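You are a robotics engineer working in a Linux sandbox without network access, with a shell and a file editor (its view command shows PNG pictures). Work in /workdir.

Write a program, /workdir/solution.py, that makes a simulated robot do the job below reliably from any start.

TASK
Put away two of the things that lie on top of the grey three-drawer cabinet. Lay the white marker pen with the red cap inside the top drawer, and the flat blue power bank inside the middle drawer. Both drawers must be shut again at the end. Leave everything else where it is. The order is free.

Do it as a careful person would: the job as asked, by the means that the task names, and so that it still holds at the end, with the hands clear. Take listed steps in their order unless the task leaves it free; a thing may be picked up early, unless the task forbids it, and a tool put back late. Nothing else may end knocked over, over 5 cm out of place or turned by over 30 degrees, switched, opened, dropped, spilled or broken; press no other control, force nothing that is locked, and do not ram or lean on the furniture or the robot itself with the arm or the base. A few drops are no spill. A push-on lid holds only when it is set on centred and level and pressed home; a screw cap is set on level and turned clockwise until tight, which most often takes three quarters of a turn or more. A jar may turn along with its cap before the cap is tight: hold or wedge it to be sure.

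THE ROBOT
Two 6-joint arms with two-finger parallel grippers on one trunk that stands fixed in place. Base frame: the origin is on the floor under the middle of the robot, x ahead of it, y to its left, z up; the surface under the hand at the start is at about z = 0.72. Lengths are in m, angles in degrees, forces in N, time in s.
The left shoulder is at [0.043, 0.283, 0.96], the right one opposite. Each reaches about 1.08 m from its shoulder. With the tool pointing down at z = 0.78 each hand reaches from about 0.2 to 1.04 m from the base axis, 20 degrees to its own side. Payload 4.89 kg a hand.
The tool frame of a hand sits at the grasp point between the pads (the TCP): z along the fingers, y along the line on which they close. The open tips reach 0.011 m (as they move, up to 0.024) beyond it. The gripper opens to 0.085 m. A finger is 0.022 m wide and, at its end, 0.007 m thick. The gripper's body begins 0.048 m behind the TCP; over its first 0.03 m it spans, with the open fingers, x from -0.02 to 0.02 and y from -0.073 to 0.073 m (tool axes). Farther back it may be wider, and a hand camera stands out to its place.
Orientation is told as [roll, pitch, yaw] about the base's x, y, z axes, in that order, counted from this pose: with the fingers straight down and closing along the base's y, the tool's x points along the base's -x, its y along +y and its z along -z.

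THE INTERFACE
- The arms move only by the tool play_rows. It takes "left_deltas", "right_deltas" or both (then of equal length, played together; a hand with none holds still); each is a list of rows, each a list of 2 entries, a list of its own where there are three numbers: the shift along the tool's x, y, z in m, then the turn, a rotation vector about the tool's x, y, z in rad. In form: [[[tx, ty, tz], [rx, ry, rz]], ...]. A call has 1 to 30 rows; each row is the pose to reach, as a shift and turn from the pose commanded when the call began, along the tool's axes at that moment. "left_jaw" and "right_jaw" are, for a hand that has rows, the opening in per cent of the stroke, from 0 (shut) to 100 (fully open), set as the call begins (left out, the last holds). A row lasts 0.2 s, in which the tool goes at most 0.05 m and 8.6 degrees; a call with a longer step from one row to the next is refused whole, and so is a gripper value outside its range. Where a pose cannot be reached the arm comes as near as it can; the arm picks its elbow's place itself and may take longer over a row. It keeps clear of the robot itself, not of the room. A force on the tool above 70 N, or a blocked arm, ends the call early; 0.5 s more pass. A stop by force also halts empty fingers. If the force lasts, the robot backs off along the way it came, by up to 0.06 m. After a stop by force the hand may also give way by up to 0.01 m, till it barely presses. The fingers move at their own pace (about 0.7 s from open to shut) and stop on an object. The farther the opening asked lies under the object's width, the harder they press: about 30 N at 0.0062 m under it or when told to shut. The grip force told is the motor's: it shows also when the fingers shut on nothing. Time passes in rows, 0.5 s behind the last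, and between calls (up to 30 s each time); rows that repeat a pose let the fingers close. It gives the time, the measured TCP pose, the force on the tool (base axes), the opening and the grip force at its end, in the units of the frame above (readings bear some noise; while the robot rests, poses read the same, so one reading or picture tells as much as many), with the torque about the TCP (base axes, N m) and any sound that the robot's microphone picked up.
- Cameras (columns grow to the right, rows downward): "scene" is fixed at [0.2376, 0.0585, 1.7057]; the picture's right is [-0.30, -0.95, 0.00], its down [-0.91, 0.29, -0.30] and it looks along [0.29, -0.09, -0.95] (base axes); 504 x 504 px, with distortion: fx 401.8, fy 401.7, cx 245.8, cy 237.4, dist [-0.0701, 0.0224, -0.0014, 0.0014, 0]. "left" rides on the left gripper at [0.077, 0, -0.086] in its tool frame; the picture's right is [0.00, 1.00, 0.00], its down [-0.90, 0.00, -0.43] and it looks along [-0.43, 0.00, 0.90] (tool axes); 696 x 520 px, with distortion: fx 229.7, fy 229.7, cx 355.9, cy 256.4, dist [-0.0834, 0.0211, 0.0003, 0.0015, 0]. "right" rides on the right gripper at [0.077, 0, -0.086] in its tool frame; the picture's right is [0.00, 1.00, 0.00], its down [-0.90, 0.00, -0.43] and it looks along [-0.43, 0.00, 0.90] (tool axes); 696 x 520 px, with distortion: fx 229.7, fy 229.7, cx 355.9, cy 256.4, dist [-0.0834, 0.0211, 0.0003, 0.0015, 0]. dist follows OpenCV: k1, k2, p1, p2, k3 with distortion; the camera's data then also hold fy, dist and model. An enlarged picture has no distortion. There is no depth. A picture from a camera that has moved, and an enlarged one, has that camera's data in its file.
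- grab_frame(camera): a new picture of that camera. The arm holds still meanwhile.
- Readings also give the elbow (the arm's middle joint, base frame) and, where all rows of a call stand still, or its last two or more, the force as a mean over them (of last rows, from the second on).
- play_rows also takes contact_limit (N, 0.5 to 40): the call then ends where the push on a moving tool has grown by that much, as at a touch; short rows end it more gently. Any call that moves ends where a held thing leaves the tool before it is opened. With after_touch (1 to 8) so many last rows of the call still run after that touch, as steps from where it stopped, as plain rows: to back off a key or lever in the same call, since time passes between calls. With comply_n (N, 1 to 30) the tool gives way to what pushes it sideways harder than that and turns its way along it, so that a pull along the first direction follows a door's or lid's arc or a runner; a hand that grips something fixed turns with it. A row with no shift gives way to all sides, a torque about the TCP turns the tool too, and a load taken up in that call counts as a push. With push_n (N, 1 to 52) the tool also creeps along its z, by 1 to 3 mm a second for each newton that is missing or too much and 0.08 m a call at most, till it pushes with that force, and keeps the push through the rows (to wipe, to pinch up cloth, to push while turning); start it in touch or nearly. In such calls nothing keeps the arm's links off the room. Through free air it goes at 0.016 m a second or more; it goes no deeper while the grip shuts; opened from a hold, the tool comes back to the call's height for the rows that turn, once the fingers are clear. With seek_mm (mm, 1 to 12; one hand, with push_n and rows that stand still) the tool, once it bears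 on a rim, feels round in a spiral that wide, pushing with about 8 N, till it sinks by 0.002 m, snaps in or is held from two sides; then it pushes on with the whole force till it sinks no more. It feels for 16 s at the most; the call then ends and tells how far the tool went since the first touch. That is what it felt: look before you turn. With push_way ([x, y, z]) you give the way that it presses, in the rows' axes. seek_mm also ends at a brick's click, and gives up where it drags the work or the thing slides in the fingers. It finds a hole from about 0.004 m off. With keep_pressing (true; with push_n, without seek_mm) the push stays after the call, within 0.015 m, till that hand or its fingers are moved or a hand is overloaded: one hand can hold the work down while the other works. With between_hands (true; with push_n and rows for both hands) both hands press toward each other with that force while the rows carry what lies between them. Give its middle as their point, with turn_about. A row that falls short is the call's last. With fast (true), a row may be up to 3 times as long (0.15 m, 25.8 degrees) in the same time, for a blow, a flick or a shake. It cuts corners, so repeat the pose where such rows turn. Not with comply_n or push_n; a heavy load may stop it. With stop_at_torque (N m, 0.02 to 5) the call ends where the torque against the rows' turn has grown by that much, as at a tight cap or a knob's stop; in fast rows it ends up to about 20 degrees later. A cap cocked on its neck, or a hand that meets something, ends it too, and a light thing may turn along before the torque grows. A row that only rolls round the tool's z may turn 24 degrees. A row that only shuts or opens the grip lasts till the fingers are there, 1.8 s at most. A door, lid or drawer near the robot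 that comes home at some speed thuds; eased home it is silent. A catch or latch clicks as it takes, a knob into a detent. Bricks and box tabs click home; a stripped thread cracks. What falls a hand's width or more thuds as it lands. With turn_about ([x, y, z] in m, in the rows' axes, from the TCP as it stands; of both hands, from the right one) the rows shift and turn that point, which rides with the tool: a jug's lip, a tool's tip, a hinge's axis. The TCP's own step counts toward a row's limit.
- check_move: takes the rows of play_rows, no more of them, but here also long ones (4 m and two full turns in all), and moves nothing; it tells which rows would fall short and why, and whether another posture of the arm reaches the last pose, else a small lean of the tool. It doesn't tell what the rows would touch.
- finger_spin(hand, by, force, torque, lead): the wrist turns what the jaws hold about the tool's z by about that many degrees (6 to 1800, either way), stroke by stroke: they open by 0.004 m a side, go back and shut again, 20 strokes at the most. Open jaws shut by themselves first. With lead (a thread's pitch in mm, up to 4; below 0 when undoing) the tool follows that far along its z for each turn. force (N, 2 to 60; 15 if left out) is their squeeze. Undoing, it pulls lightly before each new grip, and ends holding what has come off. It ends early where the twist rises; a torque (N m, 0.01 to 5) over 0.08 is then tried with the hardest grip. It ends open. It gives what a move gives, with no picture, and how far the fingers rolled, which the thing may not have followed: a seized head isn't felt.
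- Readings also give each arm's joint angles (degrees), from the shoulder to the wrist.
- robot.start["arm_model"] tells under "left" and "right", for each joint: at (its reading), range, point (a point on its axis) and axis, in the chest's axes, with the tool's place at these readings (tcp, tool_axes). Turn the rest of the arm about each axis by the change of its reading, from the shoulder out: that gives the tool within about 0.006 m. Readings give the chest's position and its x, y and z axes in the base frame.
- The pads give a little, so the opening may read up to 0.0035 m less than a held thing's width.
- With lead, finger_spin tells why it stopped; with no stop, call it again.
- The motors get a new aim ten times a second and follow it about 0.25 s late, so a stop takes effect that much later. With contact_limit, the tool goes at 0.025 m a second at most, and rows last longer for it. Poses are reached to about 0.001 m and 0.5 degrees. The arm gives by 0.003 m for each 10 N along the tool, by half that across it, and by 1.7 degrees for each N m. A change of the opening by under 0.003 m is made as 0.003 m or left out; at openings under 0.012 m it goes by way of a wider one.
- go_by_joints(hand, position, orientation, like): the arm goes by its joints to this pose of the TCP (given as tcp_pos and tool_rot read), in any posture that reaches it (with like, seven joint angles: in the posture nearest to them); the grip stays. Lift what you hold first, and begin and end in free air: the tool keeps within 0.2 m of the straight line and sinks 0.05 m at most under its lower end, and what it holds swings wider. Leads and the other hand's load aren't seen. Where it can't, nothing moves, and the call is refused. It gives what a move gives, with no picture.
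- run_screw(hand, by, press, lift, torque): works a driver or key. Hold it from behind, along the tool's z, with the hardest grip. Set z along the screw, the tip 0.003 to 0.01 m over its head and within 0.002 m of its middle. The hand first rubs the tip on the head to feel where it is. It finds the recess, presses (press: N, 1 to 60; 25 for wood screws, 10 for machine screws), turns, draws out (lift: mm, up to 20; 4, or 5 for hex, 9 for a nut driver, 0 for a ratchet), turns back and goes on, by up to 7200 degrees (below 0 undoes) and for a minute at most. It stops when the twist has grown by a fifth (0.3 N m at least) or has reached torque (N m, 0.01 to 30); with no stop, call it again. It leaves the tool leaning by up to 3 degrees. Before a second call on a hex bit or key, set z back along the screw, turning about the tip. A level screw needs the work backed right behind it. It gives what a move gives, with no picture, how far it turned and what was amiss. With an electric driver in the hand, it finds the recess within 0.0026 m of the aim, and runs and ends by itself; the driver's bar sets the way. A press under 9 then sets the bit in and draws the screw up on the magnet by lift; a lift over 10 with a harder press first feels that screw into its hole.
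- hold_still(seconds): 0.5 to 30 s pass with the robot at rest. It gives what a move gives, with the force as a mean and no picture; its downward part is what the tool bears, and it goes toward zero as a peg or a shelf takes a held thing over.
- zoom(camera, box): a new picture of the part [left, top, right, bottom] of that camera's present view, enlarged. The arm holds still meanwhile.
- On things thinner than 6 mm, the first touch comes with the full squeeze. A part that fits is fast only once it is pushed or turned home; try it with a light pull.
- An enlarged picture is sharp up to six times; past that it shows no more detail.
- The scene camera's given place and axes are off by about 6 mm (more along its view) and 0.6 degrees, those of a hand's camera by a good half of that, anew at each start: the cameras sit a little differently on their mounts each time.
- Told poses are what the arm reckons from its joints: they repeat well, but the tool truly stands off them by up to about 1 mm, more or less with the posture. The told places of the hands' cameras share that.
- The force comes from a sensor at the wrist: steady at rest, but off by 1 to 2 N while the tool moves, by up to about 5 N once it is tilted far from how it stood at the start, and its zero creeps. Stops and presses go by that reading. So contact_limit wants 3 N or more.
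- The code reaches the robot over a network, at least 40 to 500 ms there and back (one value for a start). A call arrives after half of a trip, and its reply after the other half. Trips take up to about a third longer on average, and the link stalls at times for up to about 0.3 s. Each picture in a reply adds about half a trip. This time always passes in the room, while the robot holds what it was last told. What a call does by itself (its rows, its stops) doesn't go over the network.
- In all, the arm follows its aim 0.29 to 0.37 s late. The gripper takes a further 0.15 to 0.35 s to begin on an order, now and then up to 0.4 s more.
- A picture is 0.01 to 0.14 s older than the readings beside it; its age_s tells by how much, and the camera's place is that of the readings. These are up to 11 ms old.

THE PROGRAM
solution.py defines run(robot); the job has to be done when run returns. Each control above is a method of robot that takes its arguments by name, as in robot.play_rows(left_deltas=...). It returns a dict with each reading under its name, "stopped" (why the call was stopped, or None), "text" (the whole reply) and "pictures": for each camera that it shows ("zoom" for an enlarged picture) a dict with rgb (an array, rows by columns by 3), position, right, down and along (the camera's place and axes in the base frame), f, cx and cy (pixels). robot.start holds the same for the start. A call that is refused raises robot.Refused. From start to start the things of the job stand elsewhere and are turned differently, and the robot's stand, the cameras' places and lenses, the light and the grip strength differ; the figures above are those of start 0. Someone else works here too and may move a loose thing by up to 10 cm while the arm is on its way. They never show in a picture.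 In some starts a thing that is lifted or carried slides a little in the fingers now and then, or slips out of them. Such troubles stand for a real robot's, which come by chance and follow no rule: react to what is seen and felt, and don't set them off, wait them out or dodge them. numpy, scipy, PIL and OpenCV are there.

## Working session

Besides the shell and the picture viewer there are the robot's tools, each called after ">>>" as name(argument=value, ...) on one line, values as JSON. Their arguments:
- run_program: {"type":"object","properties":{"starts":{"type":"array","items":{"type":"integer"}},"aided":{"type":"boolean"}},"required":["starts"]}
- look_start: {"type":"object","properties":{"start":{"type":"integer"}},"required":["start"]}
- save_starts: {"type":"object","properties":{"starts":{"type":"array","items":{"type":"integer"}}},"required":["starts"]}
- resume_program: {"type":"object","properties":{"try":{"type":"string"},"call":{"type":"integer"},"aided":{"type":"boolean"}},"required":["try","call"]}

Start 0 reads:
time_s: 0.0
left_tcp_pos: [0.608, 0.2169, 1.0127]
left_tool_rot: [0.0, -0.1, 0.0]
left_contact_force: [0.0, 0.0, 0.0]
left_ft_torque: [0.0, 0.0, 0.0]
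left_width: 0.0853
left_grip_force: 0.1
left_joint angles: [7.1, 13.0, 0.0, 94.8, 107.8, 90.0, 7.1]
left_elbow: [0.1539, 0.4009, 1.3739]
right_tcp_pos: [0.6445, -0.3293, 1.0124]
right_tool_rot: [0.0, -0.1, 0.0]
right_contact_force: [0.0, 0.0, 0.0]
right_ft_torque: [0.0, 0.0, 0.0]
right_width: 0.0853
right_grip_force: 0.1
right_joint angles: [-4.3, 13.9, 0.0, 93.7, 107.7, 90.0, -4.4]
right_elbow: [0.1621, -0.4212, 1.3731]
chest position: [-0.0001, -0.0001, 0.9599]
chest axes: [[1.0, 0.0004, 0.0], [-0.0004, 1.0, 0.0], [0.0, 0.0, 1.0]]
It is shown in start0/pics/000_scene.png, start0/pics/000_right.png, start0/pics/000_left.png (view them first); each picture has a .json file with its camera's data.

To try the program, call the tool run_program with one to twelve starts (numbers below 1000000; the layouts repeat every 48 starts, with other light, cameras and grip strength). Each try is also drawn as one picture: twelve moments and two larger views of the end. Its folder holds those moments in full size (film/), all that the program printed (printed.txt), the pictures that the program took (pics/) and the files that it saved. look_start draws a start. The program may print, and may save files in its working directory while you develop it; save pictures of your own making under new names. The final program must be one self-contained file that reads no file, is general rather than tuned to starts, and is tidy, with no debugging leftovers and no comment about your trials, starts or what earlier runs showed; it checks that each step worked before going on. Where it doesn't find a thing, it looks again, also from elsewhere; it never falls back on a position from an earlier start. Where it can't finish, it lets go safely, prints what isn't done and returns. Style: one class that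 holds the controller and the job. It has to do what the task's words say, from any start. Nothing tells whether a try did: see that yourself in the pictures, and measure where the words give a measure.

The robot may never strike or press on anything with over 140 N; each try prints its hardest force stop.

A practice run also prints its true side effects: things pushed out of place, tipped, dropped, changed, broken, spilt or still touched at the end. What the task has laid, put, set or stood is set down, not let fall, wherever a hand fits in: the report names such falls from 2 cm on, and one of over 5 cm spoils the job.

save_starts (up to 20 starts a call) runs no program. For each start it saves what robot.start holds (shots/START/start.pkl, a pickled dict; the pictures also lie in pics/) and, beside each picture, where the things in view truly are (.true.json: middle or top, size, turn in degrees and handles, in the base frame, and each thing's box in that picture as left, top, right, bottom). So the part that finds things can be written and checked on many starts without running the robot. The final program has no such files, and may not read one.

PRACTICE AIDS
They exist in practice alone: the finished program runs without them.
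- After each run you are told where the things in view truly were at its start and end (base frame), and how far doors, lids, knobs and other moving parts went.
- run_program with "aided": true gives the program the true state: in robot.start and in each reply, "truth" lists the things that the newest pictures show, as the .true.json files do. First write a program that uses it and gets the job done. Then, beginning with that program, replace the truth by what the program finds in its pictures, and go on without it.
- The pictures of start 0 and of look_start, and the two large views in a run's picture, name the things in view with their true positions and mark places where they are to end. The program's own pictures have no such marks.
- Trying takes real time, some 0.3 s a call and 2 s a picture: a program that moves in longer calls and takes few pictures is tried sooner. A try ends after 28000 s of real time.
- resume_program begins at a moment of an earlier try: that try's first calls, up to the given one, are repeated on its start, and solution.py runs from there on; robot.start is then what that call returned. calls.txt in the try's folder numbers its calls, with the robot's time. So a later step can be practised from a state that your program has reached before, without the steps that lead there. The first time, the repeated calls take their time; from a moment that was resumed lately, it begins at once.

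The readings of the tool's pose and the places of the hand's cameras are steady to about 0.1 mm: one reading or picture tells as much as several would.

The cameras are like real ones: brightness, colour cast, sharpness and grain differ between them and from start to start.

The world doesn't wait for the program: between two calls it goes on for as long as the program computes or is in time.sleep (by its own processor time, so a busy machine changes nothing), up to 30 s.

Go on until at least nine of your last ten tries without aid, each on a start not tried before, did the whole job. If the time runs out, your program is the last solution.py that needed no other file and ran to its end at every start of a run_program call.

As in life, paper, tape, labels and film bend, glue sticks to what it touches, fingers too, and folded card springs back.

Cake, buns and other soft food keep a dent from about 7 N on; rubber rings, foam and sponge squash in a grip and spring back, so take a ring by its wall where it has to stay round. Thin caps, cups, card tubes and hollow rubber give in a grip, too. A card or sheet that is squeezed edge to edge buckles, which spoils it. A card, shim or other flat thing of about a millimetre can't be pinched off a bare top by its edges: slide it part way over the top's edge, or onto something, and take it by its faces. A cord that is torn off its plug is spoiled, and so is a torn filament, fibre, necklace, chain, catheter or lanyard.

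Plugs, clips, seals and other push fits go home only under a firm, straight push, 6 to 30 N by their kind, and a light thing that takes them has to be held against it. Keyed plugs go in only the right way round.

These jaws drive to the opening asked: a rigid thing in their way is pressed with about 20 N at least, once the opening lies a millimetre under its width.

```bash
cd /workdir; ls -laR . | head -50; cat start0/pics/*.json; nproc; free -g; python3 -c "import cv2, scipy, numpy, sys; print(cv2.__version__, scipy.__version__, numpy.__version__, sys.version)"; pip list 2>/dev/null
```

```text
.:
total 16
drwxr-xr-x  4 agent agent 4096 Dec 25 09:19 .
drwxr-xr-x 22 root  root  4096 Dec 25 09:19 ..
drwxr-xr-x  2 agent agent 4096 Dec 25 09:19 pics
drwxr-xr-x  3 agent agent 4096 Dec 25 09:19 start0

./pics:
total 8
drwxr-xr-x 2 agent agent 4096 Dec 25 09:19 .
drwxr-xr-x 4 agent agent 4096 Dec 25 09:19 ..

./start0:
total 12
drwxr-xr-x 3 agent agent 4096 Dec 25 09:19 .
drwxr-xr-x 4 agent agent 4096 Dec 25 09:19 ..
drwxr-xr-x 2 agent agent 4096 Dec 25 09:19 pics

./start0/pics:
total 1328
drwxr-xr-x 2 agent agent   4096 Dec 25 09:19 .
drwxr-xr-x 3 agent agent   4096 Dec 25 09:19 ..
-rw-r--r-- 1 agent agent    271 Jan  1  1970 000_left.json
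-rw-r--r-- 1 agent agent 457381 Jan  1  1970 000_left.png
-rw-r--r-- 1 agent agent    270 Jan  1  1970 000_right.json
-rw-r--r-- 1 agent agent 491508 Jan  1  1970 000_right.png
-rw-r--r-- 1 agent agent    278 Jan  1  1970 000_scene.json
-rw-r--r-- 1 agent agent 389007 Jan  1  1970 000_scene.png
{"position": [0.5305, 0.2163, 1.0989], "right": [-0.001, 1.0, 0.0018], "down": [0.9024, 0.0002, 0.4308], "along": [0.4308, 0.002, -0.9024], "f": 229.7, "cx": 355.9, "cy": 256.4, "fy": 229.7, "dist": [-0.0834, 0.0211, 0.0003, 0.0015, 0], "model": "radial", "age_s": 0.043}{"position": [0.5681, -0.3292, 1.098], "right": [-0.0016, 1.0, 0.002], "down": [0.9024, 0.0007, 0.431], "along": [0.431, 0.0025, -0.9024], "f": 229.7, "cx": 355.9, "cy": 256.4, "fy": 229.7, "dist": [-0.0834, 0.0211, 0.0003, 0.0015, 0], "model": "radial", "age_s": 0.026}{"position": [0.2376, 0.0585, 1.7057], "right": [-0.3035, -0.9528, 0.0], "down": [-0.9084, 0.2894, -0.3018], "along": [0.2876, -0.0916, -0.9534], "f": 401.8, "cx": 245.8, "cy": 237.4, "fy": 401.7, "dist": [-0.0701, 0.0224, -0.0014, 0.0014, 0], "model": "radial", "age_s": 0.113}2
               total        used        free      shared  buff/cache   available
Mem:               3           0           3           0           0           3
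Swap:              0           0           0
4.12.0 1.16.1 2.3.5 3.13.15 (main, Aug  5 2026, 12:25:43) [GCC 15.3.0]
```

View /workdir/start0/pics/000_scene.png

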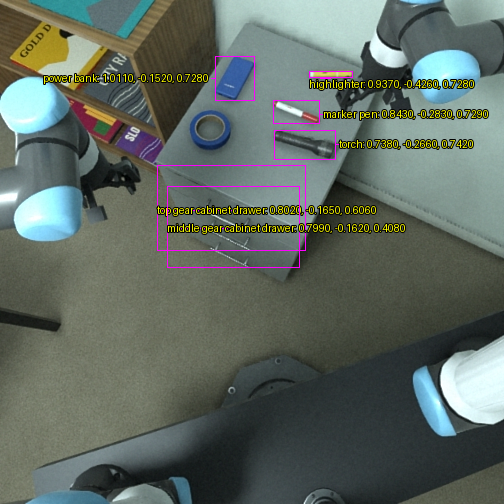

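View /workdir/start0/pics/000_left.png

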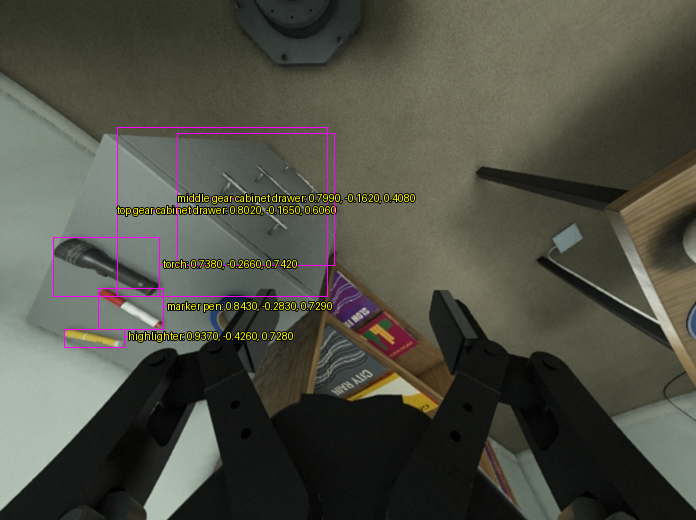

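View /workdir/start0/pics/000_right.png

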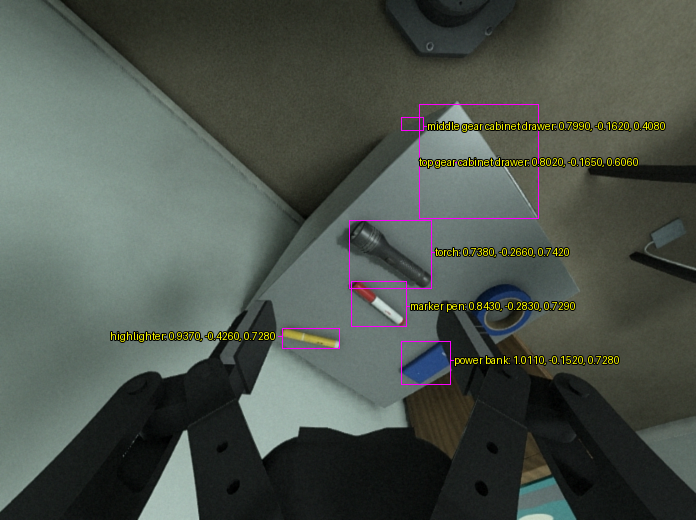

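>>> save_starts(starts=[0,1,2,3,4,5,6,7,8,9,10,11,12,13,14,15,16,17,18,19])

```text
shots/0: start.pkl, pics/000_scene.true.json, pics/000_right.true.json, pics/000_left.true.json
shots/1: start.pkl, pics/000_scene.true.json, pics/000_right.true.json, pics/000_left.true.json
shots/2: start.pkl, pics/000_scene.true.json, pics/000_right.true.json, pics/000_left.true.json
shots/3: start.pkl, pics/000_scene.true.json, pics/000_right.true.json, pics/000_left.true.json
shots/4: start.pkl, pics/000_scene.true.json, pics/000_right.true.json, pics/000_left.true.json
shots/5: start.pkl, pics/000_scene.true.json, pics/000_right.true.json, pics/000_left.true.json
shots/6: start.pkl, pics/000_scene.true.json, pics/000_right.true.json, pics/000_left.true.json
shots/7: start.pkl, pics/000_scene.true.json, pics/000_right.true.json, pics/000_left.true.json
shots/8: start.pkl, pics/000_scene.true.json, pics/000_right.true.json, pics/000_left.true.json
shots/9: start.pkl, pics/000_scene.true.json, pics/000_right.true.json, pics/000_left.true.json
shots/10: start.pkl, pics/000_scene.true.json, pics/000_right.true.json, pics/000_left.true.json
shots/11: start.pkl, pics/000_scene.true.json, pics/000_right.true.json, pics/000_left.true.json
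shots/12: start.pkl, pics/000_scene.true.json, pics/000_right.true.json, pics/000_left.true.json
shots/13: start.pkl, pics/000_scene.true.json, pics/000_right.true.json, pics/000_left.true.json
shots/14: start.pkl, pics/000_scene.true.json, pics/000_right.true.json, pics/000_left.true.json
shots/15: start.pkl, pics/000_scene.true.json, pics/000_right.true.json, pics/000_left.true.json
shots/16: start.pkl, pics/000_scene.true.json, pics/000_right.true.json, pics/000_left.true.json
shots/17: start.pkl, pics/000_scene.true.json, pics/000_right.true.json, pics/000_left.true.json
shots/18: start.pkl, pics/000_scene.true.json, pics/000_right.true.json, pics/000_left.true.json
shots/19: start.pkl, pics/000_scene.true.json, pics/000_right.true.json, pics/000_left.true.json
```

```bash
cd /workdir; ls -R shots/0; cat shots/0/pics/*.true.json; python3 -c "
import pickle
s=pickle.load(open('shots/0/start.pkl','rb'))
for k,v in s.items():
    if k=='pictures':
        for c,p in v.items():
            print(c,{a:(b if a!='rgb' else b.shape) for a,b in p.items()})
    else: print(k,repr(v))
"
```

```text
shots/0:
pics
start.pkl

shots/0/pics:
000_left.json
000_left.png
000_left.true.json
000_right.json
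000_right.png
000_right.true.json
000_scene.json
000_scene.png
000_scene.true.json
{"time_s": 0.0, "things": [{"name": "top gear cabinet drawer", "centre": [0.802, -0.165, 0.606], "handles": [[0.634, 0.002, 0.623]], "moves": "slides", "axis": [-0.71, 0.71, 0.0], "now": 0.0, "shut_open": [0.0, 0.455], "box": [117, 127, 327, 296]}, {"name": "marker pen", "centre": [0.843, -0.283, 0.729], "size": [0.135, 0.02, 0.018], "yaw": -134.0, "tilt": 0, "foot_top_z": [0.72, 0.738], "box": [98, 288, 163, 329]}, {"name": "middle gear cabinet drawer", "centre": [0.799, -0.162, 0.408], "handles": [[0.634, 0.002, 0.441]], "moves": "slides", "axis": [-0.71, 0.71, 0.0], "now": 0.0, "shut_open": [0.0, 0.455], "box": [177, 133, 334, 265]}, {"name": "power bank", "centre": [1.011, -0.152, 0.728], "size": [0.068, 0.14, 0.016], "yaw": -132.0, "tilt": 0, "foot_top_z": [0.72, 0.736]}, {"name": "torch", "centre": [0.738, -0.266, 0.742], "size": [0.167, 0.044, 0.044], "yaw": -129.0, "tilt": 0, "foot_top_z": [0.72, 0.764], "handles": [[0.752, -0.247, 0.738]], "box": [53, 237, 159, 296]}, {"name": "highlighter", "centre": [0.937, -0.426, 0.728], "size": [0.122, 0.017, 0.017], "yaw": -107.0, "tilt": 0, "foot_top_z": [0.72, 0.737], "box": [64, 329, 124, 347]}]}{"time_s": 0.0, "things": [{"name": "top gear cabinet drawer", "centre": [0.802, -0.165, 0.606], "handles": [[0.634, 0.002, 0.623]], "moves": "slides", "axis": [-0.71, 0.71, 0.0], "now": 0.0, "shut_open": [0.0, 0.455], "box": [419, 104, 538, 218]}, {"name": "marker pen", "centre": [0.843, -0.283, 0.729], "size": [0.135, 0.02, 0.018], "yaw": -134.0, "tilt": 0, "foot_top_z": [0.72, 0.738], "box": [351, 281, 406, 326]}, {"name": "middle gear cabinet drawer", "centre": [0.799, -0.162, 0.408], "handles": [[0.634, 0.002, 0.441]], "moves": "slides", "axis":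 [-0.71, 0.71, 0.0], "now": 0.0, "shut_open": [0.0, 0.455], "box": [401, 117, 423, 130]}, {"name": "power bank", "centre": [1.011, -0.152, 0.728], "size": [0.068, 0.14, 0.016], "yaw": -132.0, "tilt": 0, "foot_top_z": [0.72, 0.736], "box": [401, 341, 450, 384]}, {"name": "torch", "centre": [0.738, -0.266, 0.742], "size": [0.167, 0.044, 0.044], "yaw": -129.0, "tilt": 0, "foot_top_z": [0.72, 0.764], "handles": [[0.752, -0.247, 0.738]], "box": [349, 220, 431, 288]}, {"name": "highlighter", "centre": [0.937, -0.426, 0.728], "size": [0.122, 0.017, 0.017], "yaw": -107.0, "tilt": 0, "foot_top_z": [0.72, 0.737], "box": [282, 328, 339, 348]}]}{"time_s": 0.0, "things": [{"name": "top gear cabinet drawer", "centre": [0.802, -0.165, 0.606], "handles": [[0.634, 0.002, 0.623]], "moves": "slides", "axis": [-0.71, 0.71, 0.0], "now": 0.0, "shut_open": [0.0, 0.455], "box": [157, 165, 305, 250]}, {"name": "marker pen", "centre": [0.843, -0.283, 0.729], "size": [0.135, 0.02, 0.018], "yaw": -134.0, "tilt": 0, "foot_top_z": [0.72, 0.738], "box": [273, 100, 319, 123]}, {"name": "middle gear cabinet drawer", "centre": [0.799, -0.162, 0.408], "handles": [[0.634, 0.002, 0.441]], "moves": "slides", "axis": [-0.71, 0.71, 0.0], "now": 0.0, "shut_open": [0.0, 0.455], "box": [167, 186, 299, 267]}, {"name": "power bank", "centre": [1.011, -0.152, 0.728], "size": [0.068, 0.14, 0.016], "yaw": -132.0, "tilt": 0, "foot_top_z": [0.72, 0.736], "box": [215, 56, 254, 100]}, {"name": "torch", "centre": [0.738, -0.266, 0.742], "size": [0.167, 0.044, 0.044], "yaw": -129.0, "tilt": 0, "foot_top_z": [0.72, 0.764], "handles": [[0.752, -0.247, 0.738]], "box": [274, 130, 335, 159]}, {"name": "highlighter", "centre": [0.937, -0.426, 0.728], "size": [0.122, 0.017, 0.017], "yaw": -107.0, "tilt": 0, "foot_top_z": [0.72, 0.737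], "box": [309, 71, 352, 77]}]}stopped None
text 'time_s: 0.0\nleft_tcp_pos: [0.608, 0.2169, 1.0127]\nleft_tool_rot: [0.0, -0.1, 0.0]\nleft_contact_force: [0.0, 0.0, 0.0]\nleft_ft_torque: [0.0, 0.0, 0.0]\nleft_width: 0.0853\nleft_grip_force: 0.1\nleft_joint angles: [7.1, 13.0, 0.0, 94.8, 107.8, 90.0, 7.1]\nleft_elbow: [0.1539, 0.4009, 1.3739]\nright_tcp_pos: [0.6445, -0.3293, 1.0124]\nright_tool_rot: [0.0, -0.1, 0.0]\nright_contact_force: [0.0, 0.0, 0.0]\nright_ft_torque: [0.0, 0.0, 0.0]\nright_width: 0.0853\nright_grip_force: 0.1\nright_joint angles: [-4.3, 13.9, 0.0, 93.7, 107.7, 90.0, -4.4]\nright_elbow: [0.1621, -0.4212, 1.3731]\nchest position: [-0.0001, -0.0001, 0.9599]\nchest axes: [[1.0, 0.0004, 0.0], [-0.0004, 1.0, 0.0], [0.0, 0.0, 1.0]]'
time_s 0.0
left_tcp_pos [0.608, 0.2169, 1.0127]
left_tool_rot [0.0, -0.1, 0.0]
left_contact_force [0.0, 0.0, 0.0]
left_ft_torque [0.0, 0.0, 0.0]
left_width 0.0853
left_grip_force 0.1
left_joint angles [7.1, 13.0, 0.0, 94.8, 107.8, 90.0, 7.1]
left_elbow [0.1539, 0.4009, 1.3739]
right_tcp_pos [0.6445, -0.3293, 1.0124]
right_tool_rot [0.0, -0.1, 0.0]
right_contact_force [0.0, 0.0, 0.0]
right_ft_torque [0.0, 0.0, 0.0]
right_width 0.0853
right_grip_force 0.1
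right_joint angles [-4.3, 13.9, 0.0, 93.7, 107.7, 90.0, -4.4]
right_elbow [0.1621, -0.4212, 1.3731]
chest position [-0.0001, -0.0001, 0.9599]
chest axes [[1.0, 0.0004, 0.0], [-0.0004, 1.0, 0.0], [0.0, 0.0, 1.0]]
scene {'position': array([0.2376, 0.0585, 1.7057]), 'right': array([-0.3035, -0.9528,  0.    ]), 'down': array([-0.9084,  0.2894, -0.3018]), 'along': array([ 0.2876, -0.0916, -0.9534]), 'f': 401.8, 'cx': 245.8, 'cy': 237.4, 'fy': 401.7, 'dist': array([-0.0701,  0.0224, -0.0014,  0.0014,  0.    ]), 'model': 'radial', 'age_s': 0.113, 'rgb': (504, 504, 3)}
right {'position': array([ 0.5681, -0.3292,  1.098 ]), 'right': array([-0.0016,  1.    ,  0.002 ]), 'down': array([9.024e-01, 7.000e-04, 4.310e-01]), 'along': array([ 0.431 ,  0.0025, -0.9024]), 'f': 229.7, 'cx': 355.9, 'cy': 256.4, 'fy': 229.7, 'dist': array([-0.0834,  0.0211,  0.0003,  0.0015,  0.    ]), 'model': 'radial', 'age_s': 0.026, 'rgb': (520, 696, 3)}
left {'position': array([0.5305, 0.2163, 1.0989]), 'right': array([-0.001 ,  1.    ,  0.0018]), 'down': array([9.024e-01, 2.000e-04, 4.308e-01]), 'along': array([ 0.4308,  0.002 , -0.9024]), 'f': 229.7, 'cx': 355.9, 'cy': 256.4, 'fy': 229.7, 'dist': array([-0.0834,  0.0211,  0.0003,  0.0015,  0.    ]), 'model': 'radial', 'age_s': 0.043, 'rgb': (520, 696, 3)}
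arm_model {'left': {'at': [7.11, 12.96, 0.0, 94.79, 107.81, 90.01, 7.09], 'range': [[-170.0, 170.0], [-95.0, 112.0], [0.0, 0.0], [2.0, 164.0], [-66.0, 273.0], [-170.0, 170.0], [-175.0, 175.0]], 'point': [[0.06, 0.42, 0.0], [0.0429, 0.2831, 0.0], [0.0429, 0.2831, 0.0], [0.1538, 0.4013, 0.4142], [0.5242, 0.3551, 0.2946], [0.5085, 0.2291, 0.2946], [0.6078, 0.2167, 0.1947]], 'axis': [[0.0, 0.0, -1.0], [0.1237, 0.9923, 0.0], [0.0, 0.0, 0.0], [0.1237, 0.9923, 0.0], [-0.1237, -0.9923, 0.0], [0.9923, -0.1237, 0.0009], [-0.0009, -0.0001, 1.0]], 'slides': [False, False, False, False, False, False, False], 'tcp': [0.608, 0.2167, 0.0527], 'tool_axes': [[-1.0, 0.0003, -0.0009], [0.0003, 1.0, 0.0001], [0.0009, 0.0001, -1.0]]}, 'right': {'at': [-4.34, 13.86, 0.0, 93.71, 107.65, 89.97, -4.35], 'range': [[-170.0, 170.0], [-95.0, 112.0], [0.0, 0.0], [2.0, 164.0], [-66.0, 273.0], [-170.0, 170.0], [-175.0, 175.0]], 'point': [[0.06, -0.42, 0.0], [0.0704, -0.2824, 0.0], [0.0704, -0.2824, 0.0], [0.162, -0.4207, 0.4126], [0.5347, -0.449, 0.2943], [0.5443, -0.3224, 0.2943], [0.6442, -0.3299, 0.1944]], 'axis': [[0.0, 0.0, 1.0], [0.0757, 0.9971, 0.0], [0.0, 0.0, 0.0], [0.0757, 0.9971, 0.0], [-0.0757, -0.9971, 0.0], [-0.9971, 0.0757, -0.0014], [0.0014, 0.0005, -1.0]], 'slides': [False, False, False, False, False, False, False], 'tcp': [0.6444, -0.3298, 0.0524], 'tool_axes': [[-1.0, -0.0002, -0.0014], [-0.0002, 1.0, 0.0005], [0.0014, 0.0005, -1.0]]}}
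```

>>> save_starts(starts=[20,21,22,23,24,25,26,27,28,29,30,31,32,33,34,35,36,37,38,39])

```text
shots/20: start.pkl, pics/000_scene.true.json, pics/000_right.true.json, pics/000_left.true.json
shots/21: start.pkl, pics/000_scene.true.json, pics/000_right.true.json, pics/000_left.true.json
shots/22: start.pkl, pics/000_scene.true.json, pics/000_right.true.json, pics/000_left.true.json
shots/23: start.pkl, pics/000_scene.true.json, pics/000_right.true.json, pics/000_left.true.json
shots/24: start.pkl, pics/000_scene.true.json, pics/000_right.true.json, pics/000_left.true.json
shots/25: start.pkl, pics/000_scene.true.json, pics/000_right.true.json, pics/000_left.true.json
shots/26: start.pkl, pics/000_scene.true.json, pics/000_right.true.json, pics/000_left.true.json
shots/27: start.pkl, pics/000_scene.true.json, pics/000_right.true.json, pics/000_left.true.json
shots/28: start.pkl, pics/000_scene.true.json, pics/000_right.true.json, pics/000_left.true.json
shots/29: start.pkl, pics/000_scene.true.json, pics/000_right.true.json, pics/000_left.true.json
shots/30: start.pkl, pics/000_scene.true.json, pics/000_right.true.json, pics/000_left.true.json
shots/31: start.pkl, pics/000_scene.true.json, pics/000_right.true.json, pics/000_left.true.json
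shots/32: start.pkl, pics/000_scene.true.json, pics/000_right.true.json, pics/000_left.true.json
shots/33: start.pkl, pics/000_scene.true.json, pics/000_right.true.json, pics/000_left.true.json
shots/34: start.pkl, pics/000_scene.true.json, pics/000_right.true.json, pics/000_left.true.json
shots/35: start.pkl, pics/000_scene.true.json, pics/000_right.true.json, pics/000_left.true.json
shots/36: start.pkl, pics/000_scene.true.json, pics/000_right.true.json, pics/000_left.true.json
shots/37: start.pkl, pics/000_scene.true.json, pics/000_right.true.json, pics/000_left.true.json
shots/38: start.pkl, pics/000_scene.true.json, pics/000_right.true.json, pics/000_left.true.json
shots/39: start.pkl, pics/000_scene.true.json, pics/000_right.true.json, pics/000_left.true.json
```

>>> save_starts(starts=[40,41,42,43,44,45,46,47])

```text
shots/40: start.pkl, pics/000_scene.true.json, pics/000_right.true.json, pics/000_left.true.json
shots/41: start.pkl, pics/000_scene.true.json, pics/000_right.true.json, pics/000_left.true.json
shots/42: start.pkl, pics/000_scene.true.json, pics/000_right.true.json, pics/000_left.true.json
shots/43: start.pkl, pics/000_scene.true.json, pics/000_right.true.json, pics/000_left.true.json
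shots/44: start.pkl, pics/000_scene.true.json, pics/000_right.true.json, pics/000_left.true.json
shots/45: start.pkl, pics/000_scene.true.json, pics/000_right.true.json, pics/000_left.true.json
shots/46: start.pkl, pics/000_scene.true.json, pics/000_right.true.json, pics/000_left.true.json
shots/47: start.pkl, pics/000_scene.true.json, pics/000_right.true.json, pics/000_left.true.json
```

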